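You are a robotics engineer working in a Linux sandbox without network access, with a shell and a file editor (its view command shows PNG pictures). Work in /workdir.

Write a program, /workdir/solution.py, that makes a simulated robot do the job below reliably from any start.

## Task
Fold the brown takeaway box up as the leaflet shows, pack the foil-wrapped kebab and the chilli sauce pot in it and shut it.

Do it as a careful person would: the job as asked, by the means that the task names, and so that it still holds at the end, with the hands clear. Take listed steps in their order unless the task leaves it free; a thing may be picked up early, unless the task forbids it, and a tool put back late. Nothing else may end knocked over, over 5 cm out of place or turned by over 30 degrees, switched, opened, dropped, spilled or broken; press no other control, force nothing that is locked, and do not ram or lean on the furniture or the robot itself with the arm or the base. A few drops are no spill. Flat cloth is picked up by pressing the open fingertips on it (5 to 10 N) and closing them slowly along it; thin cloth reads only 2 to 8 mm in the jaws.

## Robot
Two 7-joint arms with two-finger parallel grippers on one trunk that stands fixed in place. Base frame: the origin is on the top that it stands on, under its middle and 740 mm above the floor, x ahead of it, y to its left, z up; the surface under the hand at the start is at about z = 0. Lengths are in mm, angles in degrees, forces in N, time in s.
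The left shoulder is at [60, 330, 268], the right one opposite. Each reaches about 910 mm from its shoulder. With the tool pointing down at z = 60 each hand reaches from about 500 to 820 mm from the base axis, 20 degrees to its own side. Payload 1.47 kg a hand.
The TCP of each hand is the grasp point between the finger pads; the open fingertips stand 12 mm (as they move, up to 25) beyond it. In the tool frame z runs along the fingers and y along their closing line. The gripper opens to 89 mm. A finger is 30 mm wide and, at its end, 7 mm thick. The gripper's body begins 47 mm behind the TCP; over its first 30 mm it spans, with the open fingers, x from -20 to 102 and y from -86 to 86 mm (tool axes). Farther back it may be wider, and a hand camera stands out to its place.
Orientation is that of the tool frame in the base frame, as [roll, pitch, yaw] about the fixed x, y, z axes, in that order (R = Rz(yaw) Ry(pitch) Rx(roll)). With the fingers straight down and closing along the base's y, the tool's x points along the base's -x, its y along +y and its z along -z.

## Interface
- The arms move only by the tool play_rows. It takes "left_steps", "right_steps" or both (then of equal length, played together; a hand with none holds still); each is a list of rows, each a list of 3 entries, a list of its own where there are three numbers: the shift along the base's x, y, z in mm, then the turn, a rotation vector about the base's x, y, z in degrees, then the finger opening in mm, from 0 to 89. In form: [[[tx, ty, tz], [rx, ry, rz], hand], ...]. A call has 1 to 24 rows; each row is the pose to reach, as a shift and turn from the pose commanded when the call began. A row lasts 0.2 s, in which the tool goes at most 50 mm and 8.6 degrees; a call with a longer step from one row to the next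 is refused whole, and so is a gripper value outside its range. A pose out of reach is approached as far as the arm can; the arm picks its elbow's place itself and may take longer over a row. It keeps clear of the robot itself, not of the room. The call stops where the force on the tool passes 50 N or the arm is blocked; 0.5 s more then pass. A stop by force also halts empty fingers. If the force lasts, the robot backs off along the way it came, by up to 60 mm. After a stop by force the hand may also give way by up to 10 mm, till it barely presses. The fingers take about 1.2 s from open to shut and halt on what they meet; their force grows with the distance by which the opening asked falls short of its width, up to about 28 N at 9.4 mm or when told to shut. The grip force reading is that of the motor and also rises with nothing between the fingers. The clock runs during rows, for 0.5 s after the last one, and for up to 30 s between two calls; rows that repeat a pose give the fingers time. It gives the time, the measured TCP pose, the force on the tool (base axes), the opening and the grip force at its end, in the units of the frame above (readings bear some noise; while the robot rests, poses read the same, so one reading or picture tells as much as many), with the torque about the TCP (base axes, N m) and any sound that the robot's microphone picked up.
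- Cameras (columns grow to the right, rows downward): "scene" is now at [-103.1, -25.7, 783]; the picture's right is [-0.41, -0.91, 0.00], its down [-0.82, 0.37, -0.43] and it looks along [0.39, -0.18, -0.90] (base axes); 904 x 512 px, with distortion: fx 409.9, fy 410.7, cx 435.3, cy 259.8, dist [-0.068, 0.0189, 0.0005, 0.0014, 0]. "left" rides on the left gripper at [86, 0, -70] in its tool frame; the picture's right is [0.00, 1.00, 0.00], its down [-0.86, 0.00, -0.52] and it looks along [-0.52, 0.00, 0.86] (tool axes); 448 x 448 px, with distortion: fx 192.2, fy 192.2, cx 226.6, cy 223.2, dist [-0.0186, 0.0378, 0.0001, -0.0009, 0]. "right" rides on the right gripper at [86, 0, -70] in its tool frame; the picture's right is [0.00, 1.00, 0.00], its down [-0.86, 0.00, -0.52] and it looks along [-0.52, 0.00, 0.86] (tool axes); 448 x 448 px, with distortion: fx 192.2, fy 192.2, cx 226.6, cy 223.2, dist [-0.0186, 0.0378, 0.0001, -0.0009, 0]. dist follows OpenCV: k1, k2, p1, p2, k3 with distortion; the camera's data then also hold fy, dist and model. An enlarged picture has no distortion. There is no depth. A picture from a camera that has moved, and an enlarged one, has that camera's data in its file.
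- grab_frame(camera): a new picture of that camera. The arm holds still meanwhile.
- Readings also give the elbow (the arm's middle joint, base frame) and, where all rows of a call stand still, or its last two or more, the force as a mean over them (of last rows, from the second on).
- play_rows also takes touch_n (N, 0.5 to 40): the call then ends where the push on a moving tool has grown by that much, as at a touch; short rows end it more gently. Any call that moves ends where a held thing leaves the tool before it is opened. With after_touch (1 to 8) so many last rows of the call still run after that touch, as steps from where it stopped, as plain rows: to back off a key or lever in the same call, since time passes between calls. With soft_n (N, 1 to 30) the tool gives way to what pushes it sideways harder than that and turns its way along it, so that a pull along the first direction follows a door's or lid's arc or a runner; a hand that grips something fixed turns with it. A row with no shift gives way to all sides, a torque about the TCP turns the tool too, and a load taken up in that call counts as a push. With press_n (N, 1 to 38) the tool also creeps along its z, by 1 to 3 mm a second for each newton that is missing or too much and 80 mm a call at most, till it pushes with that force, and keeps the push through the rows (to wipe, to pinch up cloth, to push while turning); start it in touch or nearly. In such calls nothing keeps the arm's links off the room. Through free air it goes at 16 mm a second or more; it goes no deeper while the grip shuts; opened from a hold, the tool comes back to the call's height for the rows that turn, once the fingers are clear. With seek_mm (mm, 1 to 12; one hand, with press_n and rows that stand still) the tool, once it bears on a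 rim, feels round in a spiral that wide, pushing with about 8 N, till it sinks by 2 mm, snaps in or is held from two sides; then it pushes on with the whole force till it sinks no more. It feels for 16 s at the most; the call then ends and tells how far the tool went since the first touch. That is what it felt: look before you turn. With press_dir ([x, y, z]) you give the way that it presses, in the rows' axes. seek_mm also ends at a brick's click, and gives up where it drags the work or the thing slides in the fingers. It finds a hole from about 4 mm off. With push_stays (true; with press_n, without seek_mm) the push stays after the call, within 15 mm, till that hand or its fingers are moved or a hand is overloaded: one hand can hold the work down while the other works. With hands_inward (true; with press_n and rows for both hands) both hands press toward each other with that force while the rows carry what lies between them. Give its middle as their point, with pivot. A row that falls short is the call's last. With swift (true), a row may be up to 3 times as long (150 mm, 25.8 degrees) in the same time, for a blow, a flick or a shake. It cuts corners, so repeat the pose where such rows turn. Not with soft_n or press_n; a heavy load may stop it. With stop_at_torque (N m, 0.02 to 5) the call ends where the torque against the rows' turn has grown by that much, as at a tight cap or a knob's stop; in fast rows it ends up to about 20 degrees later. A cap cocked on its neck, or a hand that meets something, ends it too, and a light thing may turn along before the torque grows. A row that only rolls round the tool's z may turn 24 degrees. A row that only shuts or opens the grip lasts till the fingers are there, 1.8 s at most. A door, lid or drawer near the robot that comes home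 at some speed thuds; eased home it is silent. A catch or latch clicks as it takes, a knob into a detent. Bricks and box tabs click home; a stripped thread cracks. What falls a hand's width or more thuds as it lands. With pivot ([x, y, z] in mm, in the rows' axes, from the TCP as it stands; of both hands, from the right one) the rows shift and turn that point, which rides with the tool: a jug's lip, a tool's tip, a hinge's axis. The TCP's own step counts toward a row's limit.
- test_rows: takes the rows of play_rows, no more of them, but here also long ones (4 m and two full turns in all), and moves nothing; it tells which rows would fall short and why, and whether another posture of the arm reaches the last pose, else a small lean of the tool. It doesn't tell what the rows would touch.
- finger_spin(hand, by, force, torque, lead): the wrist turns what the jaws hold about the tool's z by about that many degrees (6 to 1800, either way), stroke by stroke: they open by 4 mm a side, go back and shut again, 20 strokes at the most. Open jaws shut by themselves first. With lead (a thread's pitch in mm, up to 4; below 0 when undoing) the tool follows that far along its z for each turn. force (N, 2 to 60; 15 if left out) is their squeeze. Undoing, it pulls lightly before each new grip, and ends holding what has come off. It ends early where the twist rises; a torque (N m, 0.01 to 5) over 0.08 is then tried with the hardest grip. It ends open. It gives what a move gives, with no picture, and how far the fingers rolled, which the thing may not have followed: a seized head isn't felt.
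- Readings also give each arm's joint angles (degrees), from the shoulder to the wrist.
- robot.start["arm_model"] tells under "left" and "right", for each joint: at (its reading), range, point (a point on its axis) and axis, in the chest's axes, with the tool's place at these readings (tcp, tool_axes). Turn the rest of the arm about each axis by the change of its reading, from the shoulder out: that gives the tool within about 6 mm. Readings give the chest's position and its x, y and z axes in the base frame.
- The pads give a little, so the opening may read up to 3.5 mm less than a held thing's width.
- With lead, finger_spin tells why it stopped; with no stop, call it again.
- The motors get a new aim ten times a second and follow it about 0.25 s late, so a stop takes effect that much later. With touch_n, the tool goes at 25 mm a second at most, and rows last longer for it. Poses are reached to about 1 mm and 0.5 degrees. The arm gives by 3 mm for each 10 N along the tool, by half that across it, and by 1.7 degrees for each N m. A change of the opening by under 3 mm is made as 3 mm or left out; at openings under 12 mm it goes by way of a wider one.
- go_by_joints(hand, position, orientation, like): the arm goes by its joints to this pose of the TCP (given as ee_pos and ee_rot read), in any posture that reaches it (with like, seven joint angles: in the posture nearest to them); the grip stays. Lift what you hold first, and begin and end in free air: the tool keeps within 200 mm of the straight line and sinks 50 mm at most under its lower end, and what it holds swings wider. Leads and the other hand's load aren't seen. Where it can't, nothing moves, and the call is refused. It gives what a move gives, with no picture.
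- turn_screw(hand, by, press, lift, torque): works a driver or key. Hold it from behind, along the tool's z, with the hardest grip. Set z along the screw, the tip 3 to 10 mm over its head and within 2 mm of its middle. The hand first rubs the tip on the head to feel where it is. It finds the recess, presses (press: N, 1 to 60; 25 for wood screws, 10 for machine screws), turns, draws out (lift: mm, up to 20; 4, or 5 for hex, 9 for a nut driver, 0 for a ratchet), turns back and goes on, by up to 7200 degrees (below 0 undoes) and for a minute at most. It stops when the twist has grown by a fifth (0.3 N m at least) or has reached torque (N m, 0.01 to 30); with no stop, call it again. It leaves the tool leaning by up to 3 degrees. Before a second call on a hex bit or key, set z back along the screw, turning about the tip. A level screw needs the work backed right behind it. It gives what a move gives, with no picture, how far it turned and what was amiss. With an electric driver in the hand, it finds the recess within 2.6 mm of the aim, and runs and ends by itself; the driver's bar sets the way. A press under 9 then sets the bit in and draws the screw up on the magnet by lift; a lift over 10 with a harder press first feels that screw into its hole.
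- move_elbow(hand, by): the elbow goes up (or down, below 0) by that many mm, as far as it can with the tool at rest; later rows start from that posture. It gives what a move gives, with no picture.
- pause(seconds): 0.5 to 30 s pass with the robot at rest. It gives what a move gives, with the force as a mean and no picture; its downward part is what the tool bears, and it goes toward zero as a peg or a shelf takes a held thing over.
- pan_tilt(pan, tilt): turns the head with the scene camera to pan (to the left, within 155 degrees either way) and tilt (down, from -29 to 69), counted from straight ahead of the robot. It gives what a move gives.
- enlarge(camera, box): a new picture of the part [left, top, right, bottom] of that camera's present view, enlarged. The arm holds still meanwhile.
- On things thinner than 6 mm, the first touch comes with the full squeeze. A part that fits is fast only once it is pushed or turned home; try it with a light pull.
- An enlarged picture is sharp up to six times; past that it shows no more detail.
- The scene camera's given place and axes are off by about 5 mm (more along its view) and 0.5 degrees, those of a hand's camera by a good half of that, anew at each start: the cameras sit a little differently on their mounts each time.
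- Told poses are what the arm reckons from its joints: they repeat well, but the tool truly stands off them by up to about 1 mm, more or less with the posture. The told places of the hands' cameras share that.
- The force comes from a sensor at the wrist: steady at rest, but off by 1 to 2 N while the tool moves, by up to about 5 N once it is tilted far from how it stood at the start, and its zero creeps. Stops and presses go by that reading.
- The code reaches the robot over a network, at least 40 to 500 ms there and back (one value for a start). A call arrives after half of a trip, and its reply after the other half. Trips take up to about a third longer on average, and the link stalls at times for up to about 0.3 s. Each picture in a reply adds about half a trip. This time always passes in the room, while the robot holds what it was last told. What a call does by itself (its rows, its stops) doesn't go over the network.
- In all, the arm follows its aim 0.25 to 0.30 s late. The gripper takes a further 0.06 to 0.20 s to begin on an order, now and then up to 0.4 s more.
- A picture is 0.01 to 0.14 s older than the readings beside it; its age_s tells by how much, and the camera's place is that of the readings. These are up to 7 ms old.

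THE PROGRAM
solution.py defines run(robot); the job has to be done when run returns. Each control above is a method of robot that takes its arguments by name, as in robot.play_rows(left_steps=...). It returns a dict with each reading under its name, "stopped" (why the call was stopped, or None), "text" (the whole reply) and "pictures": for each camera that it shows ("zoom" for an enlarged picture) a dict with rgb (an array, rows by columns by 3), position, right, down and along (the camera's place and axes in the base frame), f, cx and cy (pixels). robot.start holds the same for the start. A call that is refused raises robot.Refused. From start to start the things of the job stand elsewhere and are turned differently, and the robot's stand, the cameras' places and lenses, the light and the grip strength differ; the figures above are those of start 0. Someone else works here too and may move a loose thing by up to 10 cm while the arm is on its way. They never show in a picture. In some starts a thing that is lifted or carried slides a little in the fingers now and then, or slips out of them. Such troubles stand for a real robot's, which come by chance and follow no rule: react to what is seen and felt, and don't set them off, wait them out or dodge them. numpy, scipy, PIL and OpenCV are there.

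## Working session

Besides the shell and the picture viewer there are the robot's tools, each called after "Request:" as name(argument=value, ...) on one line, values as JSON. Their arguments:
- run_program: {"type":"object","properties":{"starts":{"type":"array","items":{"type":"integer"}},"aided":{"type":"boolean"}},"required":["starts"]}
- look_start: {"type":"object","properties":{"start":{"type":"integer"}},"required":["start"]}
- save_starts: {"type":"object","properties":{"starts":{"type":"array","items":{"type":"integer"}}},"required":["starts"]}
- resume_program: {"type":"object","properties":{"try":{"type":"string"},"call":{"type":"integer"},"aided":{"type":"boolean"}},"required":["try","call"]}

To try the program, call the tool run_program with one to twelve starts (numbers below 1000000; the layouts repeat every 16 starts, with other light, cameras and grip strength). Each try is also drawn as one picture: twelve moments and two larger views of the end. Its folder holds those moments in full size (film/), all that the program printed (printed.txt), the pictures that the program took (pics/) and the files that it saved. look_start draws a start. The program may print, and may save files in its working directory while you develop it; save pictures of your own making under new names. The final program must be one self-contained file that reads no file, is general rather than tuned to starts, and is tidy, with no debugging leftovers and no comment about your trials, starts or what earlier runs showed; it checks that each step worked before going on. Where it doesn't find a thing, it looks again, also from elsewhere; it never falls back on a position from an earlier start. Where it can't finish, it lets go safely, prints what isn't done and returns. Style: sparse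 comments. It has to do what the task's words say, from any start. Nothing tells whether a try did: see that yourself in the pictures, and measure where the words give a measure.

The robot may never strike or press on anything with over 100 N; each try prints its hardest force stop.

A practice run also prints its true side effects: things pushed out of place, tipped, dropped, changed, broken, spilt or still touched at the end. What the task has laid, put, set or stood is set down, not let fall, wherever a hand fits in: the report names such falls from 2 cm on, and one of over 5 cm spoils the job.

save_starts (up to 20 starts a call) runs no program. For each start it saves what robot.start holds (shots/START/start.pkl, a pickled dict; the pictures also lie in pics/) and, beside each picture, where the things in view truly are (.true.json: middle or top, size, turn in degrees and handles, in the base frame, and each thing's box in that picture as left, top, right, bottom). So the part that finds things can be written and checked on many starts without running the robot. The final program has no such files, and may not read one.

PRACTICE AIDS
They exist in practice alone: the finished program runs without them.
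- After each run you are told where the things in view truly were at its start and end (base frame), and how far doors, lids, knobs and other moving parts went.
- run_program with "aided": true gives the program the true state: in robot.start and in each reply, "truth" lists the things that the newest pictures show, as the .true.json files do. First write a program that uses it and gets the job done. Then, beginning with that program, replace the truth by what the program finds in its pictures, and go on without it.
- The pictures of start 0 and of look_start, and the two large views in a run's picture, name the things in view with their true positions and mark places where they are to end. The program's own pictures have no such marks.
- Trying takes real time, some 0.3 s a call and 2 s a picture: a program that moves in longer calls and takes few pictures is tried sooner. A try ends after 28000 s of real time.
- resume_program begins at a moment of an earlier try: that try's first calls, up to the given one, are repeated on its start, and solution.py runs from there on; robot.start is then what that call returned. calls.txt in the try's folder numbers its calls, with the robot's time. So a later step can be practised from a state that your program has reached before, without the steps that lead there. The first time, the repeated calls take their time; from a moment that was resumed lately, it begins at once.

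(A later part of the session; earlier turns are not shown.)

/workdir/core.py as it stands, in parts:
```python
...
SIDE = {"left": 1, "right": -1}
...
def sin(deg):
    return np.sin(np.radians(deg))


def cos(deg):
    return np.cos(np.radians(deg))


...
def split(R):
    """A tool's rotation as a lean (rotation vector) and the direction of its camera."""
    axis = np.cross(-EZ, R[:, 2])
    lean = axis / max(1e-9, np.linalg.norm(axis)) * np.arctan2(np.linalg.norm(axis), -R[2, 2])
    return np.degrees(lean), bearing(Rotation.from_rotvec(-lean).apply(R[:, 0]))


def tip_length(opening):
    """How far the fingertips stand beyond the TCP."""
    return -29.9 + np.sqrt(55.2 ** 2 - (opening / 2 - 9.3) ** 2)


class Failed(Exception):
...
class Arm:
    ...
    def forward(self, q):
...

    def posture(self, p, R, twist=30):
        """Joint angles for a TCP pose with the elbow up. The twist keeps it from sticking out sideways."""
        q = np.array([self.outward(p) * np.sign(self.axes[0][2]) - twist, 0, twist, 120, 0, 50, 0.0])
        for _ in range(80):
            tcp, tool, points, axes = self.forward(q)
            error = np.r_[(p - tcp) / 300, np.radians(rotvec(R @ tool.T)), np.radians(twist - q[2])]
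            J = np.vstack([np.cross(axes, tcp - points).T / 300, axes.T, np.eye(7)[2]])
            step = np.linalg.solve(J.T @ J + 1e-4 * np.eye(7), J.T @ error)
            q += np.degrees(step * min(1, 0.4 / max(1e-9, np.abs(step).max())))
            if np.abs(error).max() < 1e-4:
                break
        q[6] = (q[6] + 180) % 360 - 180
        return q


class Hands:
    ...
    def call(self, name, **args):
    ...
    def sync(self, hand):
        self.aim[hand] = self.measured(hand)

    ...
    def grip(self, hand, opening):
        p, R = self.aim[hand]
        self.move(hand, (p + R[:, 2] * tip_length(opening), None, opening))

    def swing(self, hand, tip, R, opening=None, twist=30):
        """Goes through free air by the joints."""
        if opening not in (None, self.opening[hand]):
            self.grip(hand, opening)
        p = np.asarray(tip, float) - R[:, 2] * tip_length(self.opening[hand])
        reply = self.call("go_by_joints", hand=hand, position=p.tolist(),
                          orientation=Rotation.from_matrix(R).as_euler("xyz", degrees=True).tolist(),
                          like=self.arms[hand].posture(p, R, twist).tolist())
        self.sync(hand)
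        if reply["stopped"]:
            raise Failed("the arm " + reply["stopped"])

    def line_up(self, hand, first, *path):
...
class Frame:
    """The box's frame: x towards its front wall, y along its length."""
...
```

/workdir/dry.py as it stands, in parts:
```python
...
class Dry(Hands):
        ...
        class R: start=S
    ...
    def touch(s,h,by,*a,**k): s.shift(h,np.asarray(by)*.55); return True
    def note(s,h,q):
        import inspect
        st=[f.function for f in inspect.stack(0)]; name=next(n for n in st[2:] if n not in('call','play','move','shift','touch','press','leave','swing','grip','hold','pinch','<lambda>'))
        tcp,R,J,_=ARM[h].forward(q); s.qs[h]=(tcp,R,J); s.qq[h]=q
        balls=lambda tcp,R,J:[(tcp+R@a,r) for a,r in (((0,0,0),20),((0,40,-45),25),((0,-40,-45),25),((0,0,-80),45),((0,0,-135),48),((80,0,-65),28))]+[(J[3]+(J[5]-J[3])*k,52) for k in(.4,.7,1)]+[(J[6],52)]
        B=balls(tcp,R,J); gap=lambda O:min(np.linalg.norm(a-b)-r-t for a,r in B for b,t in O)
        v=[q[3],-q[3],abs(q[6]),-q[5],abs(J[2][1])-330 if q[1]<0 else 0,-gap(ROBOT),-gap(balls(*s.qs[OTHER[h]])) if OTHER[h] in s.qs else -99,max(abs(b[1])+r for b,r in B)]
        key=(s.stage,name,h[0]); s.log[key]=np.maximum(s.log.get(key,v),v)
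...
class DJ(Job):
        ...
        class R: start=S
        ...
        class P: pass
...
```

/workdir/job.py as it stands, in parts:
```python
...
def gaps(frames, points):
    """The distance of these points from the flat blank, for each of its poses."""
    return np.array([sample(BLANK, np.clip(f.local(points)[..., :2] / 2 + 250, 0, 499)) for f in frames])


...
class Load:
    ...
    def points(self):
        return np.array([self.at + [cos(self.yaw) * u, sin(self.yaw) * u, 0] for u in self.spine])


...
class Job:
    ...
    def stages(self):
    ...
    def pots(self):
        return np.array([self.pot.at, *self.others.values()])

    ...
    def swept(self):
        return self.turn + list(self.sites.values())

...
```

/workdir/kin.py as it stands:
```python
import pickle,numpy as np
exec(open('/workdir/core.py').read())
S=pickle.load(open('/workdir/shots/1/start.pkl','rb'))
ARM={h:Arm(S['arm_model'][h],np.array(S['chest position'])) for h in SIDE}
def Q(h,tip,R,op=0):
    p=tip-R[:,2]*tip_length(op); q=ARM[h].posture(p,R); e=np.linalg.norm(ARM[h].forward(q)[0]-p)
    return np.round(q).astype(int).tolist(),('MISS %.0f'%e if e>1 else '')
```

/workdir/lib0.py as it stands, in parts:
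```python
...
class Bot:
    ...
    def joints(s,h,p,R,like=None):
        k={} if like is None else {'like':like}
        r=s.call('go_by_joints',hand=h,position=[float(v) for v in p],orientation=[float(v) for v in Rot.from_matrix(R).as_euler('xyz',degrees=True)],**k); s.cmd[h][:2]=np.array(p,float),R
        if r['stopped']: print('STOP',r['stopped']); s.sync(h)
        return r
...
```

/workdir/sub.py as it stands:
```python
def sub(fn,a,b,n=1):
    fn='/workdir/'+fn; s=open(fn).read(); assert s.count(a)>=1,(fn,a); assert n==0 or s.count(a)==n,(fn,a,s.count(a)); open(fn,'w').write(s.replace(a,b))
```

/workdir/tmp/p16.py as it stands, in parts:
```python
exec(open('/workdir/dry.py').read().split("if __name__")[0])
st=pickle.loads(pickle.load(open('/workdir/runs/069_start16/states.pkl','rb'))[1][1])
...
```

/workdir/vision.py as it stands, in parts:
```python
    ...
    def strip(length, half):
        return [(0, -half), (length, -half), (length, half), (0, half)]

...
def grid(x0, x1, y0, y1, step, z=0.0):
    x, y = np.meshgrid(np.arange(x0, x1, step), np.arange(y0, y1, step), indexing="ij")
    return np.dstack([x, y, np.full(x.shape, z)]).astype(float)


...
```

Request:
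resume_program(try="069_start16", call=17, aided=true)

```text
start 16: the program ran to its end; ended at 72 s after 31 calls; force stops 0; side effects: none; picture: runs/070_start16/film.png
truly, at the start (base frame, mm): brown takeaway box middle [226.0, -112.0, 1.0], turned 112.0 degrees; foil-wrapped kebab middle [216.0, -458.0, 15.0], turned -158.0 degrees; brown takeaway box inside top [222.0, -114.0, 2.0], turned 112.0 degrees; chilli sauce pot middle [33.0, 112.0, 14.0], turned 53.0 degrees; tea strainer middle [15.0, -965.0, 22.0], turned 90.0 degrees; brown takeaway box front wall middle [313.0, -78.0, 1.0], turned to 0.0 degrees (shut 90.0, open 0.0); brown takeaway box left front ear middle [358.0, -196.0, 1.0], turned to -0.0 degrees (shut 90.0, open 0.0); brown takeaway box right front ear middle [265.0, 39.0, 1.0], turned to -0.0 degrees (shut 90.0, open 0.0); brown takeaway box left outer wall middle [274.0, -234.0, 1.0], turned to 0.0 degrees (shut 90.0, open 0.0); green teapot middle [125.0, -1040.0, 32.0], turned 100.0 degrees; brown takeaway box left wall top middle [286.0, -264.0, 1.0], turned to 0.0 degrees (shut 90.0, open 0.0); brown takeaway box right outer wall middle [178.0, 10.0, 1.0], turned to 0.0 degrees (shut 90.0, open 0.0); brown takeaway box left inner wall middle [298.0, -294.0, 1.0], turned to 0.0 degrees (shut 90.0, open 0.0); brown takeaway box right wall top middle [166.0, 40.0, 1.0], turned to 0.0 degrees (shut 90.0, open 0.0); samovar leaflet middle [-194.0, -1010.0, 133.0], turned 90.0 degrees; brown takeaway box back wall middle [139.0, -147.0, 1.0], turned to -0.0 degrees (shut 90.0, open 0.0)
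truly, at the end (base frame, mm): brown takeaway box middle [226.0, -112.0, 1.0], turned 112.0 degrees; foil-wrapped kebab middle [216.0, -458.0, 15.0], turned -158.0 degrees; brown takeaway box inside top [222.0, -114.0, 2.0], turned 112.0 degrees; chilli sauce pot middle [33.0, 112.0, 14.0], turned 53.0 degrees; brown takeaway box left inner wall middle [298.0, -294.0, 1.0], turned to 0.0 degrees (shut 90.0, open 0.0); brown takeaway box left wall top middle [286.0, -264.0, 1.0], turned to 0.0 degrees (shut 90.0, open 0.0); brown takeaway box left outer wall middle [274.0, -234.0, 1.0], turned to 0.0 degrees (shut 90.0, open 0.0); garlic sauce pot middle [285.0, 190.0, 14.0], turned 90.0 degrees; brown takeaway box left front ear middle [358.0, -196.0, 1.0], turned to -0.0 degrees (shut 90.0, open 0.0); brown takeaway box left back ear middle [187.0, -264.0, 1.0], turned to 0.0 degrees (shut 90.0, open 0.0); brown takeaway box front wall middle [313.0, -78.0, 1.0], turned to 0.0 degrees (shut 90.0, open 0.0); brown takeaway box left lid wing middle [93.0, -288.0, 1.0], turned to 0.0 degrees (shut 90.0, open 0.0); brown takeaway box back wall middle [139.0, -147.0, 1.0], turned to -0.0 degrees (shut 90.0, open 0.0); pickle pot middle [85.0, 190.0, 14.0], turned 90.0 degrees; brown takeaway box right front ear middle [265.0, 39.0, 1.0], turned to -0.0 degrees (shut 90.0, open 0.0)
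truly, parts that move: brown takeaway box front wall turns from 90 (shut) to 0 (open) degrees: 0 at the start, 0 to 0 on the way, 0 at the end; brown takeaway box left front ear turns from 90 (shut) to 0 (open) degrees: -0 at the start, -0 to -0 on the way, -0 at the end; brown takeaway box right front ear turns from 90 (shut) to 0 (open) degrees: -0 at the start, -0 to -0 on the way, -0 at the end; brown takeaway box left outer wall turns from 90 (shut) to 0 (open) degrees: 0 at the start, 0 to 0 on the way, 0 at the end; brown takeaway box left wall top turns from 90 (shut) to 0 (open) degrees: 0 at the start, 0 to 0 on the way, 0 at the end; brown takeaway box right outer wall turns from 90 (shut) to 0 (open) degrees: 0 at the start, 0 to 0 on the way, 0 at the end; brown takeaway box left inner wall turns from 90 (shut) to 0 (open) degrees: 0 at the start, 0 to 0 on the way, 0 at the end; brown takeaway box right wall top turns from 90 (shut) to 0 (open) degrees: 0 at the start, 0 to 0 on the way, 0 at the end
fail ok [ 14. -26.  -3. 131.] y2 361 y3 352 y4 281 [ 0.2   0.98 -0.02]
fail hit [ 18. -25.  -5. 131.] y2 369 y3 358 y4 272 [ 0.24  0.97 -0.03] [  9. -26.   2. 131.]
tw0 ok [ 14. -29.   1. 134.] y2 365 y3 354 y4 263 [0.26 0.97 0.01]
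tw0 hit [ 18. -29.   0. 134.] y2 375 y3 360 y4 249 [ 0.32  0.95 -0.  ] [ 14. -29.   4. 134.]
tw25 ok [ 59. -28.  26. 134.] y2 449 y3 401 y4 56 [0.97 0.13 0.2 ]
tw25 none [ 60. -28.  25. 134.] y2 449 y3 402 y4 56 [0.97 0.13 0.2 ] [ 59. -28.  26. 134.]
neg ok [  4. -35.  -8. 134.] y2 343 y3 347 y4 361 [-0.04  1.   -0.08]
neg hit [  6. -35. -10. 134.] y2 349 y3 353 y4 366 [-0.03  0.99 -0.1 ] [  0. -35.  -5. 134.]
```

```bash
cd /workdir; cat > bulge.py <<'EOF'
#!/usr/bin/env python3
import sys,re
exec(open('/workdir/kin.py').read())
for run in sys.argv[1:]:
    prev=None; out=[]
    for l in open(f'/workdir/runs/{run}/log.txt'):
        m=re.findall(r'q\[([^\]]*)\]',l)
        if len(m)<2 or not l[0].isdigit(): continue
        q=np.array(eval(m[0]),float)
        if prev is not None and np.abs(q-prev).max()>3:
            def met(q):
                _,_,J,A=ARM['left'].forward(q); return J[3][1]+135*A[3][1]
            v=max(met(prev+(q-prev)*k) for k in np.linspace(0,1,15))
            if v>472: out.append('%s %s %.0f (%s>%s)'%(*l.split()[:2],v,prev[:4].astype(int).tolist(),q[:4].astype(int).tolist()))
        prev=q
    print(run); print('\n'.join('   '+o for o in out))
EOF
chmod +x bulge.py; ./bulge.py 067_start24 068_start25 067_start28 056_start0
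```

```text
067_start24
   124 swing<rest 476 ([29, -12, 2, 140]>[-3, -35, 0, 133])
068_start25
   110 swing<rest 475 ([29, -10, 2, 139]>[-2, -35, 0, 132])
067_start28
   3 swing<rest 473 ([46, 19, 0, 85]>[-3, -35, 0, 134])
   19 swing<line_up 473 ([-2, -35, -1, 134]>[50, -7, 24, 134])
   110 swing<rest 475 ([28, -12, 2, 140]>[-3, -35, 0, 132])
056_start0
   3 swing<rest 473 ([45, 6, 5, 101]>[-4, -35, 0, 134])
   76 swing<rest 472 ([38, -22, 21, 158]>[-3, -35, 0, 134])
   136 swing<rest 475 ([29, -12, 3, 141]>[-3, -35, 0, 132])
```

```bash
cd /workdir && cat > tmp/e1.py <<'EOF'
import sys; sys.path.insert(0,'/workdir')
from sub import sub
sub('core.py','''    def posture(self, p, R, twist=30):
''','''    def bulge(self, start, end):
        """How far the elbow's housing sticks out beside the shoulder on the way between two postures."""
        way = [self.forward(q)[2:] for q in np.linspace(start, end, 12)]
        return max(abs(points[3][1]) + 135 * abs(axes[3][1]) for points, axes in way) - abs(self.shoulder[1])

    def posture(self, p, R, twist=30):
''')
sub('core.py','''        """Goes through free air by the joints."""
        if opening not in (None, self.opening[hand]):
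            self.grip(hand, opening)
        p = np.asarray(tip, float) - R[:, 2] * tip_length(self.opening[hand])
        reply = self.call("go_by_joints", hand=hand, position=p.tolist(),
                          orientation=Rotation.from_matrix(R).as_euler("xyz", degrees=True).tolist(),
                          like=self.arms[hand].posture(p, R, twist).tolist())
        self.sync(hand)
        if reply["stopped"]:
            raise Failed("the arm " + reply["stopped"])
''','''        """Goes through free air by the joints, keeping the elbow in: a wall may stand close by."""
        if opening not in (None, self.opening[hand]):
            self.grip(hand, opening)
        arm, now = self.arms[hand], self.last[hand + "_joint angles"]
        p = np.asarray(tip, float) - R[:, 2] * tip_length(self.opening[hand])
        tucked, wanted = arm.posture(p, R), arm.posture(p, R, twist)
        for q in [tucked] * int(arm.bulge(now, wanted) > max(148, arm.bulge(now, tucked))) + [wanted]:
            reply = self.call("go_by_joints", hand=hand, position=p.tolist(), like=q.tolist(),
                              orientation=Rotation.from_matrix(R).as_euler("xyz", degrees=True).tolist())
            self.sync(hand)
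            if reply["stopped"]:
                raise Failed("the arm " + reply["stopped"])
''')
sub('core.py',"        for q in [tucked] * int(arm.bulge(now, wanted) > max(148, arm.bulge(now, tucked))) + [wanted]:\n","        bulges = arm.bulge(now, wanted) > max(148, arm.bulge(now, tucked))\n        for q in (tucked, wanted) if bulges else (wanted,):\n")
EOF
python3 tmp/e1.py; sed -n '/__main__/,$p' dry.py
```

```text
if __name__=='__main__':
  for n in map(int,sys.argv[1].split(',')):
    j=DJ(n); print('LAYOUT',n)
    for i,(name,fn) in enumerate(j.stages()[1:int(sys.argv[2]) if len(sys.argv)>2 else 99],1):
        j.b.stage=i
        try: fn()
        except Failed as e: print('   FAILED',i,e)
        if i==1: print('  ',j.near,'turn',j.turn[-1].origin[:2],'gap %.0f'%(gaps(j.swept(),j.pots()).min()-23.5),{h:f.origin[:2].tolist() for h,f in j.sites.items()},j.home.origin[:2].round())
    for key,v in j.b.log.items():
        w=[f'{n} {abs(x) if n in("J4min",) else (-x if n in("J6","robot","arms") else x):.0f}' for n,x,l in zip(('J4','J4min','J7','J6','elbow','robot','arms','y'),v,(176,-40,165,-12,70,-5,-5,465 if n in(0,8,9,12) and key[2]=='l' else 720)) if x>l]
        if w and key[0] in (1,2,9,10): print('     ',*key,'|',', '.join(w))
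```

```bash
cd /workdir && nproc && cat > rnd.py <<'EOF'
# random layouts, dry: python3 rnd.py FROM TO
import sys,io,contextlib
src=open('/workdir/dry.py').read().split("if __name__")[0]
src=src.replace("v=[q[3],","v=[s.arms[h].bulge(q,q) if h=='left' and s.wall else 0,q[3],")
src=src.replace("def note(s,h,q):\n        import inspect\n        st=[f.function for f in inspect.stack(0)];","def note(s,h,q):\n        fr=sys._getframe(); st=[]\n        while fr: st.append(fr.f_code.co_name); fr=fr.f_back\n        s.last[h+'_joint angles']=q;")
exec(src)
def layout(seed):
    r=np.random.default_rng(seed)
    while True:
        dx,dy=[(0,0),(0,300),(0,300),(50,50),(0,150),(50,300),(0,-50),(0,250),(50,0),(0,0)][r.integers(10)]
        o=np.array([dx,dy,0.])
        box=Frame(r.uniform(200,268)-dx,r.uniform(115,230)-dy,r.uniform(-33,28))
        k=np.array([r.uniform(90,325),r.uniform(-255,-100),0])-o; ky=r.uniform(0,180)
        c=np.array([r.uniform(30,290),r.uniform(410,625),0])-o
        others=np.array([[285,490,0],[85,490,0]])-o
        kp=np.array([k+[cos(ky)*u,sin(ky)*u,0] for u in range(-55,56,11)])
        feet=np.array([[0,0,0],[60,330,0],[60,-330,0]])
        d=lambda a,b:np.linalg.norm(np.reshape(a,(-1,1,3))-np.reshape(b,(1,-1,3)),axis=2).min()
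        if gaps([box],kp).min()<30 or gaps([box],c[None]).min()<35 or gaps([box],others).min()<30: continue
        if d(kp,feet)<125 or d(c,feet)<115 or d(c,others)<70 or d(others,feet)<95 or kp[:,0].max()>385-dx-20: continue
        if d(box.origin,feet)<150: continue
        return dx,dy,box,k,ky,c,others
def one(seed):
    dx,dy,box,k,ky,c,others=layout(seed); j=DJ(1); j.b.wall=dy>=250
    j.box=box; j.kebab.at,j.kebab.yaw,j.pot.at=k,ky,c; j.edge=385-dx; j.others=dict(enumerate(others))
    p=j.plans[0]; p.points=grid(-40,j.edge-4,-740,740,2.5); y=p.points[...,1]; p.pale=p.card=(y>-450-dy)&(y<750-dy)
    for h in SIDE: j.b.last[h+'_joint angles']=np.array([-2,-35,0,134,0,81,-2.])
    out=[]; buf=io.StringIO()
    with contextlib.redirect_stdout(buf):
      for i,(name,fn) in enumerate(j.stages()[1:11],1):
        j.b.stage=i
        try: fn()
        except Failed as e: out.append('FAILED %d %s'%(i,e)); break
        if i==1:
            g=gaps(j.swept(),j.pots()).min()-23.5
            if g<3: out.append('gap %.0f'%g)
    for line in buf.getvalue().splitlines():
        if 'cost' in line and float(line.split('cost')[1].split()[0])>25: out.append(line.strip())
    for key,v in j.b.log.items():
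        w=[f'{n} {abs(x) if n in("J4min",) else (-x if n in("J6","robot","arms") else x):.0f}' for n,x,l in zip(('bulge','J4','J4min','J7','J6','elbow','robot','arms','y'),v,(151,180,-25,175,-5,115 if j.b.wall and key[2]=='l' else 999,8,10,(790-dy) if key[2]=='l' else 999)) if x>l]
        if w: out.append('%s %s %s: %s'%(*key,', '.join(w)))
    return '%d stand %d,%d box %.0f,%.0f,%.0f k %.0f,%.0f,%.0f c %.0f,%.0f | '%(seed,dx,dy,*box.origin[:2],box.heading,*k[:2],ky,*c[:2])+' ; '.join(out) if out else None
if __name__=='__main__':
    from multiprocessing import Pool
    with Pool() as P:
        for r in P.imap(one,range(int(sys.argv[1]),int(sys.argv[2]))):
            if r: print(r,flush=True)
EOF
time OMP_NUM_THREADS=1 OPENBLAS_NUM_THREADS=1 python3 rnd.py 0 12 2>&1 | cut -c1-330
```

```text
2
5 stand 0,-50 box 255,224,-16 k 103,-146,74 c 42,470 | chill left 75 lean 15 cost 90 to [333.0, 3.0, 11.0] ; 10 close_on l: J4 180, robot -16 ; 10 bring l: robot -12
8 stand 50,0 box 175,168,11 k 244,-247,172 c 167,623 | FAILED 1 there is no room on the table
real	0m55.805s
user	1m46.581s
sys	0m0.228s
```

```bash
cd /workdir && ./mk.py && grep -n "^BEGIN\|^STOP" solution.py && (OMP_NUM_THREADS=1 OPENBLAS_NUM_THREADS=1 nohup nice python3 rnd.py 12 212 > tmp/rnd1.txt 2>&1 &)
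```

```text
1672:STOP=99999;TRIES=3
1673:BEGIN=0;END=99;CHEAT=0;DUMP=1;VERB=0;FIRST=0;STATE=''
```

Request:
run_program(starts=[32,48,40,44,45,46], aided=true)

```text
start 32: the program ran to its end; ended at 924 s after 345 calls; force stops 0; side effects: none; picture: runs/071_start32/film.png
truly, at the start (base frame, mm): brown takeaway box middle [226.0, -112.0, 1.0], turned 112.0 degrees; foil-wrapped kebab middle [216.0, -458.0, 15.0], turned -158.0 degrees; brown takeaway box inside top [222.0, -114.0, 2.0], turned 112.0 degrees; chilli sauce pot middle [33.0, 112.0, 14.0], turned 53.0 degrees; brown takeaway box front wall middle [313.0, -78.0, 1.0], turned to 0.0 degrees (shut 90.0, open 0.0); brown takeaway box left front ear middle [358.0, -196.0, 1.0], turned to -0.0 degrees (shut 90.0, open 0.0); brown takeaway box right front ear middle [265.0, 39.0, 1.0], turned to -0.0 degrees (shut 90.0, open 0.0); brown takeaway box left outer wall middle [274.0, -234.0, 1.0], turned to 0.0 degrees (shut 90.0, open 0.0); garlic sauce pot middle [285.0, 190.0, 14.0], turned 90.0 degrees; brown takeaway box right outer wall middle [178.0, 10.0, 1.0], turned to 0.0 degrees (shut 90.0, open 0.0); brown takeaway box left wall top middle [286.0, -264.0, 1.0], turned to 0.0 degrees (shut 90.0, open 0.0); brown takeaway box right wall top middle [166.0, 40.0, 1.0], turned to 0.0 degrees (shut 90.0, open 0.0); brown takeaway box left inner wall middle [298.0, -294.0, 1.0], turned to 0.0 degrees (shut 90.0, open 0.0); brown takeaway box right inner wall middle [155.0, 69.0, 1.0], turned to 0.0 degrees (shut 90.0, open 0.0); tea strainer middle [15.0, -965.0, 22.0], turned 90.0 degrees; brown takeaway box back wall middle [139.0, -147.0, 1.0], turned to -0.0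 degrees (shut 90.0, open 0.0)
truly, at the end (base frame, mm): brown takeaway box middle [297.0, -27.0, 1.0], turned -89.0 degrees; garlic sauce pot middle [285.0, 190.0, 14.0], turned 90.0 degrees; brown takeaway box right wall top middle [299.0, -125.0, 61.0], turned to 87.8 degrees (shut 90.0, open 0.0); brown takeaway box right outer wall middle [299.0, -128.0, 31.0], turned to 89.6 degrees (shut 90.0, open 0.0); brown takeaway box right lid wing middle [298.0, -118.0, 36.0], turned to 93.7 degrees (shut 90.0, open 0.0); brown takeaway box right inner wall middle [299.0, -123.0, 32.0], turned to 91.5 degrees (shut 90.0, open 0.0); brown takeaway box right front ear middle [264.0, -126.0, 30.0], turned to 89.6 degrees (shut 90.0, open 0.0); brown takeaway box left wall top middle [295.0, 72.0, 61.0], turned to 87.7 degrees (shut 90.0, open 0.0); brown takeaway box left outer wall middle [295.0, 74.0, 31.0], turned to 89.6 degrees (shut 90.0, open 0.0); brown takeaway box left inner wall middle [295.0, 69.0, 32.0], turned to 91.6 degrees (shut 90.0, open 0.0); brown takeaway box left lid wing middle [294.0, 64.0, 36.0], turned to 93.7 degrees (shut 90.0, open 0.0); brown takeaway box left front ear middle [260.0, 71.0, 30.0], turned to 89.6 degrees (shut 90.0, open 0.0); brown takeaway box lid middle [297.0, -27.0, 59.0], turned to 90.9 degrees (shut 90.0, open 0.0); brown takeaway box back wall middle [360.0, -26.0, 31.0], turned to 90.9 degrees (shut 90.0, open 0.0); pickle pot middle [85.0, 190.0, 14.0], turned 90.0 degrees
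truly, parts that move: brown takeaway box front wall turns from 90 (shut) to 0 (open) degrees: 0 at the start, 0 to 150.1 on the way, 89.4 at the end; brown takeaway box left front ear turns from 90 (shut) to 0 (open) degrees: -0 at the start, -22.6 to 152.4 on the way, 89.6 at the end; brown takeaway box right front ear turns from 90 (shut) to 0 (open) degrees: -0 at the start, -22.6 to 150.8 on the way, 89.6 at the end; brown takeaway box left outer wall turns from 90 (shut) to 0 (open) degrees: 0 at the start, -1.7 to 90.4 on the way, 89.6 at the end; brown takeaway box right outer wall turns from 90 (shut) to 0 (open) degrees: 0 at the start, 0 to 90.4 on the way, 89.6 at the end; brown takeaway box left wall top turns from 90 (shut) to 0 (open) degrees: 0 at the start, -0.2 to 103.4 on the way, 87.7 at the end; brown takeaway box right wall top turns from 90 (shut) to 0 (open) degrees: 0 at the start, 0 to 103.5 on the way, 87.8 at the end; brown takeaway box left inner wall turns from 90 (shut) to 0 (open) degrees: 0 at the start, 0 to 105.9 on the way, 91.6 at the end
   [208] right hand out of reach, approached as far as the arm can: row 7 (row 7: the arm would meet the robot's body; short by 1.0 mm and 6.0 degrees)
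!! 9 #208 a pose was out of reach @ play back=89 front=90 Lbackear=90? Lfrontear=90? Linner=92? Louter=90? Lwalltop=88? Rbackear=90 Rfrontear=90 Rinner=92 Router=90 Rwalltop=88
DONE #345 t922

start 48: the program ran to its end; ended at 784 s after 344 calls; force stops 0; side effects: none; picture: runs/071_start48/film.png
truly, at the start (base frame, mm): brown takeaway box middle [226.0, -112.0, 1.0], turned 112.0 degrees; foil-wrapped kebab middle [216.0, -458.0, 15.0], turned -158.0 degrees; brown takeaway box inside top [222.0, -114.0, 2.0], turned 112.0 degrees; chilli sauce pot middle [33.0, 112.0, 14.0], turned 53.0 degrees; tea strainer middle [15.0, -965.0, 22.0], turned 90.0 degrees; brown takeaway box front wall middle [313.0, -78.0, 1.0], turned to 0.0 degrees (shut 90.0, open 0.0); brown takeaway box left front ear middle [358.0, -196.0, 1.0], turned to -0.0 degrees (shut 90.0, open 0.0); brown takeaway box right front ear middle [265.0, 39.0, 1.0], turned to -0.0 degrees (shut 90.0, open 0.0); green teapot middle [125.0, -1040.0, 32.0], turned 100.0 degrees; garlic sauce pot middle [285.0, 190.0, 14.0], turned 90.0 degrees; samovar leaflet middle [-194.0, -1010.0, 133.0], turned 90.0 degrees; brown takeaway box left outer wall middle [274.0, -234.0, 1.0], turned to 0.0 degrees (shut 90.0, open 0.0); brown takeaway box left wall top middle [286.0, -264.0, 1.0], turned to 0.0 degrees (shut 90.0, open 0.0); brown takeaway box right outer wall middle [178.0, 10.0, 1.0], turned to 0.0 degrees (shut 90.0, open 0.0); brown takeaway box left inner wall middle [298.0, -294.0, 1.0], turned to 0.0 degrees (shut 90.0, open 0.0); brown takeaway box right wall top middle [166.0, 40.0, 1.0], turned to 0.0 degrees (shut 90.0, open 0.0)
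truly, at the end (base frame, mm): brown takeaway box middle [296.0, -26.0, 1.0], turned -89.0 degrees; garlic sauce pot middle [285.0, 190.0, 14.0], turned 90.0 degrees; brown takeaway box right wall top middle [297.0, -125.0, 61.0], turned to 89.3 degrees (shut 90.0, open 0.0); brown takeaway box right outer wall middle [297.0, -127.0, 31.0], turned to 89.6 degrees (shut 90.0, open 0.0); brown takeaway box right lid wing middle [296.0, -117.0, 36.0], turned to 93.6 degrees (shut 90.0, open 0.0); brown takeaway box right inner wall middle [297.0, -122.0, 32.0], turned to 90.1 degrees (shut 90.0, open 0.0); brown takeaway box left wall top middle [295.0, 73.0, 61.0], turned to 88.8 degrees (shut 90.0, open 0.0); brown takeaway box right front ear middle [262.0, -125.0, 30.0], turned to 89.6 degrees (shut 90.0, open 0.0); brown takeaway box left outer wall middle [295.0, 75.0, 31.0], turned to 89.6 degrees (shut 90.0, open 0.0); brown takeaway box left inner wall middle [295.0, 70.0, 32.0], turned to 90.5 degrees (shut 90.0, open 0.0); brown takeaway box left lid wing middle [293.0, 65.0, 36.0], turned to 94.0 degrees (shut 90.0, open 0.0); brown takeaway box left front ear middle [259.0, 72.0, 30.0], turned to 89.6 degrees (shut 90.0, open 0.0); brown takeaway box lid middle [296.0, -26.0, 59.0], turned to 90.9 degrees (shut 90.0, open 0.0); brown takeaway box back wall middle [359.0, -25.0, 31.0], turned to 91.0 degrees (shut 90.0, open 0.0); pickle pot middle [85.0, 190.0, 14.0], turned 90.0 degrees
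truly, parts that move: brown takeaway box front wall turns from 90 (shut) to 0 (open) degrees: 0 at the start, 0 to 150.7 on the way, 89.4 at the end; brown takeaway box left front ear turns from 90 (shut) to 0 (open) degrees: -0 at the start, -24.2 to 151.6 on the way, 89.6 at the end; brown takeaway box right front ear turns from 90 (shut) to 0 (open) degrees: -0 at the start, -24.2 to 149.8 on the way, 89.6 at the end; brown takeaway box left outer wall turns from 90 (shut) to 0 (open) degrees: 0 at the start, -0.9 to 90.4 on the way, 89.6 at the end; brown takeaway box left wall top turns from 90 (shut) to 0 (open) degrees: 0 at the start, -0.2 to 103.4 on the way, 88.8 at the end; brown takeaway box right outer wall turns from 90 (shut) to 0 (open) degrees: 0 at the start, 0 to 90.4 on the way, 89.6 at the end; brown takeaway box left inner wall turns from 90 (shut) to 0 (open) degrees: 0 at the start, 0 to 105.3 on the way, 90.5 at the end; brown takeaway box right wall top turns from 90 (shut) to 0 (open) degrees: 0 at the start, 0 to 103.3 on the way, 89.3 at the end
   [208] right hand out of reach, approached as far as the arm can: row 6 (row 6: the arm would meet the robot's body; short by 1.0 mm and 6.0 degrees)
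!! 9 #208 a pose was out of reach @ play back=89 front=90 Lbackear=90? Lfrontear=90? Linner=90? Louter=90? Lwalltop=89? Rbackear=90 Rfrontear=90 Rinner=90 Router=90 Rwalltop=89
DONE #344 t784

start 40: the program ran to its end; ended at 834 s after 331 calls; force stops 0; side effects: none; picture: runs/071_start40/film.png
truly, at the start (base frame, mm): brown takeaway box middle [217.0, -112.0, 1.0], turned 58.0 degrees; foil-wrapped kebab middle [285.0, -443.0, 15.0], turned 137.0 degrees; brown takeaway box inside top [213.0, -110.0, 2.0], turned 58.0 degrees; chilli sauce pot middle [171.0, 158.0, 14.0], turned -98.0 degrees; brown takeaway box right front ear middle [362.0, -53.0, 1.0], turned to -0.0 degrees (shut 90.0, open 0.0); brown takeaway box right outer wall middle [286.0, -1.0, 1.0], turned to 0.0 degrees (shut 90.0, open 0.0); brown takeaway box right wall top middle [303.0, 26.0, 1.0], turned to 0.0 degrees (shut 90.0, open 0.0); brown takeaway box right inner wall middle [320.0, 54.0, 1.0], turned to 0.0 degrees (shut 90.0, open 0.0); brown takeaway box front wall middle [296.0, -161.0, 1.0], turned to 0.0 degrees (shut 90.0, open 0.0); tea strainer middle [15.0, -965.0, 22.0], turned 90.0 degrees; brown takeaway box right back ear middle [206.0, 44.0, 1.0], turned to 0.0 degrees (shut 90.0, open 0.0); garlic sauce pot middle [285.0, 190.0, 14.0], turned 90.0 degrees; brown takeaway box back wall middle [137.0, -63.0, 1.0], turned to -0.0 degrees (shut 90.0, open 0.0); green teapot middle [125.0, -1040.0, 32.0], turned 100.0 degrees; brown takeaway box left front ear middle [228.0, -268.0, 1.0], turned to -0.0 degrees (shut 90.0, open 0.0); samovar leaflet middle [-194.0, -1010.0, 133.0], turned 90.0 degrees
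truly, at the end (base frame, mm): brown takeaway box middle [298.0, -27.0, 1.0], turned -89.0 degrees; brown takeaway box right wall top middle [299.0, -126.0, 61.0], turned to 88.4 degrees (shut 90.0, open 0.0); garlic sauce pot middle [285.0, 190.0, 14.0], turned 90.0 degrees; brown takeaway box right outer wall middle [299.0, -128.0, 31.0], turned to 89.6 degrees (shut 90.0, open 0.0); brown takeaway box right lid wing middle [298.0, -118.0, 36.0], turned to 93.4 degrees (shut 90.0, open 0.0); brown takeaway box right inner wall middle [299.0, -123.0, 32.0], turned to 90.9 degrees (shut 90.0, open 0.0); brown takeaway box right front ear middle [264.0, -126.0, 30.0], turned to 89.6 degrees (shut 90.0, open 0.0); brown takeaway box left wall top middle [296.0, 72.0, 61.0], turned to 88.8 degrees (shut 90.0, open 0.0); brown takeaway box left outer wall middle [296.0, 74.0, 31.0], turned to 89.6 degrees (shut 90.0, open 0.0); brown takeaway box left lid wing middle [294.0, 64.0, 36.0], turned to 92.4 degrees (shut 90.0, open 0.0); brown takeaway box left inner wall middle [296.0, 69.0, 32.0], turned to 90.5 degrees (shut 90.0, open 0.0); brown takeaway box left front ear middle [260.0, 71.0, 30.0], turned to 89.6 degrees (shut 90.0, open 0.0); brown takeaway box lid middle [298.0, -27.0, 59.0], turned to 90.9 degrees (shut 90.0, open 0.0); brown takeaway box back wall middle [360.0, -26.0, 31.0], turned to 91.0 degrees (shut 90.0, open 0.0); pickle pot middle [85.0, 190.0, 14.0], turned 90.0 degrees
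truly, parts that move: brown takeaway box right front ear turns from 90 (shut) to 0 (open) degrees: -0 at the start, -20.6 to 152.4 on the way, 89.6 at the end; brown takeaway box right outer wall turns from 90 (shut) to 0 (open) degrees: 0 at the start, 0 to 90.4 on the way, 89.6 at the end; brown takeaway box right wall top turns from 90 (shut) to 0 (open) degrees: 0 at the start, 0 to 103.4 on the way, 88.4 at the end; brown takeaway box right inner wall turns from 90 (shut) to 0 (open) degrees: 0 at the start, 0 to 104.8 on the way, 90.9 at the end; brown takeaway box front wall turns from 90 (shut) to 0 (open) degrees: 0 at the start, 0 to 149.4 on the way, 89.4 at the end; brown takeaway box right back ear turns from 90 (shut) to 0 (open) degrees: 0 at the start, -27.6 to 153 on the way, 89.6 at the end; brown takeaway box back wall turns from 90 (shut) to 0 (open) degrees: -0 at the start, -1.3 to 152.5 on the way, 91 at the end; brown takeaway box left front ear turns from 90 (shut) to 0 (open) degrees: -0 at the start, -20.6 to 150.3 on the way, 89.6 at the end
DONE #331 t832

start 44: the program ran to its end; ended at 774 s after 319 calls; force stops 0; side effects: none; picture: runs/071_start44/film.png
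truly, at the start (base frame, mm): brown takeaway box middle [203.0, -92.0, 1.0], turned 62.0 degrees; foil-wrapped kebab middle [189.0, -533.0, 15.0], turned 73.0 degrees; brown takeaway box inside top [200.0, -90.0, 2.0], turned 62.0 degrees; chilli sauce pot middle [164.0, 214.0, 14.0], turned -69.0 degrees; brown takeaway box right front ear middle [345.0, -24.0, 1.0], turned to -0.0 degrees (shut 90.0, open 0.0); brown takeaway box right outer wall middle [266.0, 23.0, 1.0], turned to 0.0 degrees (shut 90.0, open 0.0); brown takeaway box right wall top middle [281.0, 52.0, 1.0], turned to 0.0 degrees (shut 90.0, open 0.0); brown takeaway box right inner wall middle [296.0, 80.0, 1.0], turned to 0.0 degrees (shut 90.0, open 0.0); brown takeaway box front wall middle [285.0, -136.0, 1.0], turned to 0.0 degrees (shut 90.0, open 0.0); tea strainer middle [15.0, -965.0, 22.0], turned 90.0 degrees; garlic sauce pot middle [285.0, 190.0, 14.0], turned 90.0 degrees; brown takeaway box right back ear middle [183.0, 63.0, 1.0], turned to 0.0 degrees (shut 90.0, open 0.0); green teapot middle [125.0, -1040.0, 32.0], turned 100.0 degrees; brown takeaway box back wall middle [121.0, -48.0, 1.0], turned to -0.0 degrees (shut 90.0, open 0.0); brown takeaway box left front ear middle [224.0, -247.0, 1.0], turned to -0.0 degrees (shut 90.0, open 0.0); samovar leaflet middle [-194.0, -1010.0, 133.0], turned 90.0 degrees
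truly, at the end (base frame, mm): brown takeaway box middle [294.0, -26.0, 1.0], turned -88.0 degrees; garlic sauce pot middle [285.0, 190.0, 14.0], turned 90.0 degrees; brown takeaway box right wall top middle [298.0, -124.0, 61.0], turned to 87.6 degrees (shut 90.0, open 0.0); brown takeaway box right outer wall middle [298.0, -127.0, 31.0], turned to 89.6 degrees (shut 90.0, open 0.0); brown takeaway box right lid wing middle [296.0, -117.0, 36.0], turned to 92.9 degrees (shut 90.0, open 0.0); brown takeaway box right inner wall middle [298.0, -122.0, 32.0], turned to 91.7 degrees (shut 90.0, open 0.0); brown takeaway box right front ear middle [262.0, -126.0, 30.0], turned to 89.6 degrees (shut 90.0, open 0.0); brown takeaway box left wall top middle [290.0, 73.0, 61.0], turned to 88.9 degrees (shut 90.0, open 0.0); brown takeaway box left outer wall middle [290.0, 75.0, 31.0], turned to 89.6 degrees (shut 90.0, open 0.0); brown takeaway box left inner wall middle [291.0, 70.0, 32.0], turned to 90.5 degrees (shut 90.0, open 0.0); brown takeaway box left lid wing middle [290.0, 65.0, 36.0], turned to 94.6 degrees (shut 90.0, open 0.0); brown takeaway box left front ear middle [255.0, 72.0, 30.0], turned to 89.6 degrees (shut 90.0, open 0.0); brown takeaway box lid middle [294.0, -26.0, 59.0], turned to 91.1 degrees (shut 90.0, open 0.0); brown takeaway box back wall middle [357.0, -23.0, 31.0], turned to 90.7 degrees (shut 90.0, open 0.0); pickle pot middle [85.0, 190.0, 14.0], turned 90.0 degrees
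truly, parts that move: brown takeaway box right front ear turns from 90 (shut) to 0 (open) degrees: -0 at the start, -24.5 to 150.4 on the way, 89.6 at the end; brown takeaway box right outer wall turns from 90 (shut) to 0 (open) degrees: 0 at the start, 0 to 90.4 on the way, 89.6 at the end; brown takeaway box right wall top turns from 90 (shut) to 0 (open) degrees: 0 at the start, 0 to 103.2 on the way, 87.6 at the end; brown takeaway box right inner wall turns from 90 (shut) to 0 (open) degrees: 0 at the start, 0 to 105.8 on the way, 91.7 at the end; brown takeaway box front wall turns from 90 (shut) to 0 (open) degrees: 0 at the start, 0 to 150.8 on the way, 89.4 at the end; brown takeaway box right back ear turns from 90 (shut) to 0 (open) degrees: 0 at the start, -27.6 to 153.4 on the way, 89.6 at the end; brown takeaway box back wall turns from 90 (shut) to 0 (open) degrees: -0 at the start, -1.2 to 152.5 on the way, 90.7 at the end; brown takeaway box left front ear turns from 90 (shut) to 0 (open) degrees: -0 at the start, -24.5 to 150.9 on the way, 89.6 at the end
DONE #319 t773

start 45: the program ran to its end; ended at 858 s after 347 calls; force stops 0; side effects: none; picture: runs/071_start45/film.png
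truly, at the start (base frame, mm): brown takeaway box middle [159.0, 113.0, 1.0], turned 81.0 degrees; foil-wrapped kebab middle [184.0, -204.0, 15.0], turned 149.0 degrees; brown takeaway box inside top [155.0, 114.0, 2.0], turned 81.0 degrees; chilli sauce pot middle [178.0, 561.0, 14.0], turned -80.0 degrees; pickle pot middle [35.0, 440.0, 14.0], turned 90.0 degrees; brown takeaway box front wall middle [251.0, 98.0, 1.0], turned to 0.0 degrees (shut 90.0, open 0.0); brown takeaway box left front ear middle [230.0, -26.0, 1.0], turned to -0.0 degrees (shut 90.0, open 0.0); garlic sauce pot middle [235.0, 440.0, 14.0], turned 90.0 degrees; brown takeaway box right front ear middle [270.0, 224.0, 1.0], turned to -0.0 degrees (shut 90.0, open 0.0); brown takeaway box left outer wall middle [138.0, -16.0, 1.0], turned to 0.0 degrees (shut 90.0, open 0.0); brown takeaway box left wall top middle [133.0, -48.0, 1.0], turned to 0.0 degrees (shut 90.0, open 0.0); brown takeaway box left inner wall middle [128.0, -79.0, 1.0], turned to 0.0 degrees (shut 90.0, open 0.0)
truly, at the end (base frame, mm): garlic sauce pot middle [235.0, 440.0, 14.0], turned 90.0 degrees; brown takeaway box right wall top middle [283.0, -98.0, 61.0], turned to 87.9 degrees (shut 90.0, open 0.0); brown takeaway box left wall top middle [282.0, 99.0, 61.0], turned to 87.9 degrees (shut 90.0, open 0.0); brown takeaway box right outer wall middle [283.0, -101.0, 31.0], turned to 89.6 degrees (shut 90.0, open 0.0); brown takeaway box right inner wall middle [283.0, -96.0, 32.0], turned to 91.4 degrees (shut 90.0, open 0.0); brown takeaway box right lid wing middle [281.0, -91.0, 36.0], turned to 94.0 degrees (shut 90.0, open 0.0); brown takeaway box left outer wall middle [282.0, 101.0, 31.0], turned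 to 89.6 degrees (shut 90.0, open 0.0); brown takeaway box left lid wing middle [281.0, 91.0, 36.0], turned to 93.4 degrees (shut 90.0, open 0.0); brown takeaway box left inner wall middle [282.0, 96.0, 32.0], turned to 91.4 degrees (shut 90.0, open 0.0); brown takeaway box right front ear middle [247.0, -98.0, 30.0], turned to 89.6 degrees (shut 90.0, open 0.0); brown takeaway box left front ear middle [247.0, 99.0, 30.0], turned to 89.6 degrees (shut 90.0, open 0.0); brown takeaway box lid middle [282.0, 0.0, 59.0], turned to 90.9 degrees (shut 90.0, open 0.0); brown takeaway box back wall middle [345.0, 0.0, 31.0], turned to 91.0 degrees (shut 90.0, open 0.0)
truly, parts that move: brown takeaway box front wall turns from 90 (shut) to 0 (open) degrees: 0 at the start, 0 to 149.6 on the way, 89.4 at the end; brown takeaway box left front ear turns from 90 (shut) to 0 (open) degrees: -0 at the start, -21.1 to 153.7 on the way, 89.6 at the end; brown takeaway box right front ear turns from 90 (shut) to 0 (open) degrees: -0 at the start, -21.1 to 152.6 on the way, 89.6 at the end; brown takeaway box left outer wall turns from 90 (shut) to 0 (open) degrees: 0 at the start, 0 to 90.4 on the way, 89.6 at the end; brown takeaway box left wall top turns from 90 (shut) to 0 (open) degrees: 0 at the start, 0 to 101.4 on the way, 87.9 at the end; brown takeaway box left inner wall turns from 90 (shut) to 0 (open) degrees: 0 at the start, 0 to 105.6 on the way, 91.4 at the end; brown takeaway box right inner wall turns from 90 (shut) to 0 (open) degrees: 0 at the start, 0 to 104.5 on the way, 91.4 at the end; brown takeaway box right wall top turns from 90 (shut) to 0 (open) degrees: 0 at the start, -0.2 to 102.2 on the way, 87.9 at the end
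 #79 loc r 0.4 -0.0 -0.2 > 0.3 -0.5 -0.2 [0.64, 0.75, 0.65]
 #84 loc r 0.3 -0.5 -0.2 > 0.5 -0.0 -0.2 [0.64, 0.76, 0.66]
DONE #347 t856

start 46: the program ran to its end; ended at 848 s after 339 calls; force stops 0; side effects: none; picture: runs/071_start46/film.png
truly, at the start (base frame, mm): brown takeaway box middle [227.0, 124.0, 1.0], turned 63.0 degrees; foil-wrapped kebab middle [92.0, -166.0, 15.0], turned -64.0 degrees; brown takeaway box inside top [223.0, 126.0, 2.0], turned 63.0 degrees; chilli sauce pot middle [281.0, 561.0, 14.0], turned -18.0 degrees; pickle pot middle [85.0, 490.0, 14.0], turned 90.0 degrees; garlic sauce pot middle [285.0, 490.0, 14.0], turned 90.0 degrees; brown takeaway box front wall middle [310.0, 82.0, 1.0], turned to 0.0 degrees (shut 90.0, open 0.0); brown takeaway box right front ear middle [366.0, 196.0, 1.0], turned to -0.0 degrees (shut 90.0, open 0.0); brown takeaway box left front ear middle [252.0, -30.0, 1.0], turned to -0.0 degrees (shut 90.0, open 0.0); brown takeaway box right outer wall middle [286.0, 241.0, 1.0], turned to 0.0 degrees (shut 90.0, open 0.0); brown takeaway box right lid wing middle [110.0, 312.0, 1.0], turned to 0.0 degrees (shut 90.0, open 0.0); brown takeaway box left outer wall middle [168.0, 7.0, 1.0], turned to 0.0 degrees (shut 90.0, open 0.0); brown takeaway box right wall top middle [300.0, 270.0, 1.0], turned to 0.0 degrees (shut 90.0, open 0.0); brown takeaway box left wall top middle [153.0, -22.0, 1.0], turned to 0.0 degrees (shut 90.0, open 0.0); brown takeaway box right inner wall middle [314.0, 298.0, 1.0], turned to 0.0 degrees (shut 90.0, open 0.0); brown takeaway box back wall middle [143.0, 166.0, 1.0], turned to -0.0 degrees (shut 90.0, open 0.0)
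truly, at the end (base frame, mm): garlic sauce pot middle [285.0, 490.0, 14.0], turned 90.0 degrees; brown takeaway box right wall top middle [296.0, -97.0, 61.0], turned to 88.3 degrees (shut 90.0, open 0.0); brown takeaway box left wall top middle [297.0, 101.0, 61.0], turned to 89.3 degrees (shut 90.0, open 0.0); brown takeaway box right outer wall middle [296.0, -99.0, 31.0], turned to 89.6 degrees (shut 90.0, open 0.0); brown takeaway box left outer wall middle [297.0, 103.0, 31.0], turned to 89.6 degrees (shut 90.0, open 0.0); brown takeaway box right lid wing middle [294.0, -89.0, 36.0], turned to 93.6 degrees (shut 90.0, open 0.0); brown takeaway box right inner wall middle [296.0, -94.0, 32.0], turned to 91.0 degrees (shut 90.0, open 0.0); brown takeaway box left lid wing middle [295.0, 93.0, 36.0], turned to 92.8 degrees (shut 90.0, open 0.0); brown takeaway box left inner wall middle [297.0, 98.0, 32.0], turned to 90.0 degrees (shut 90.0, open 0.0); brown takeaway box right front ear middle [260.0, -96.0, 30.0], turned to 89.6 degrees (shut 90.0, open 0.0); brown takeaway box left front ear middle [261.0, 101.0, 30.0], turned to 89.6 degrees (shut 90.0, open 0.0); brown takeaway box lid middle [296.0, 2.0, 59.0], turned to 91.0 degrees (shut 90.0, open 0.0); pickle pot middle [85.0, 490.0, 14.0], turned 90.0 degrees
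truly, parts that move: brown takeaway box front wall turns from 90 (shut) to 0 (open) degrees: 0 at the start, 0 to 150 on the way, 89.5 at the end; brown takeaway box right front ear turns from 90 (shut) to 0 (open) degrees: -0 at the start, -22.3 to 150.4 on the way, 89.6 at the end; brown takeaway box left front ear turns from 90 (shut) to 0 (open) degrees: -0 at the start, -22.3 to 151.9 on the way, 89.6 at the end; brown takeaway box right outer wall turns from 90 (shut) to 0 (open) degrees: 0 at the start, -1.4 to 90.4 on the way, 89.6 at the end; brown takeaway box right lid wing turns from 90 (shut) to 0 (open) degrees: 0 at the start, 0 to 157.3 on the way, 93.6 at the end; brown takeaway box left outer wall turns from 90 (shut) to 0 (open) degrees: 0 at the start, 0 to 90.4 on the way, 89.6 at the end; brown takeaway box right wall top turns from 90 (shut) to 0 (open) degrees: 0 at the start, -0.2 to 103.3 on the way, 88.3 at the end; brown takeaway box left wall top turns from 90 (shut) to 0 (open) degrees: 0 at the start, 0 to 100.4 on the way, 89.3 at the end
DONE #339 t846
```

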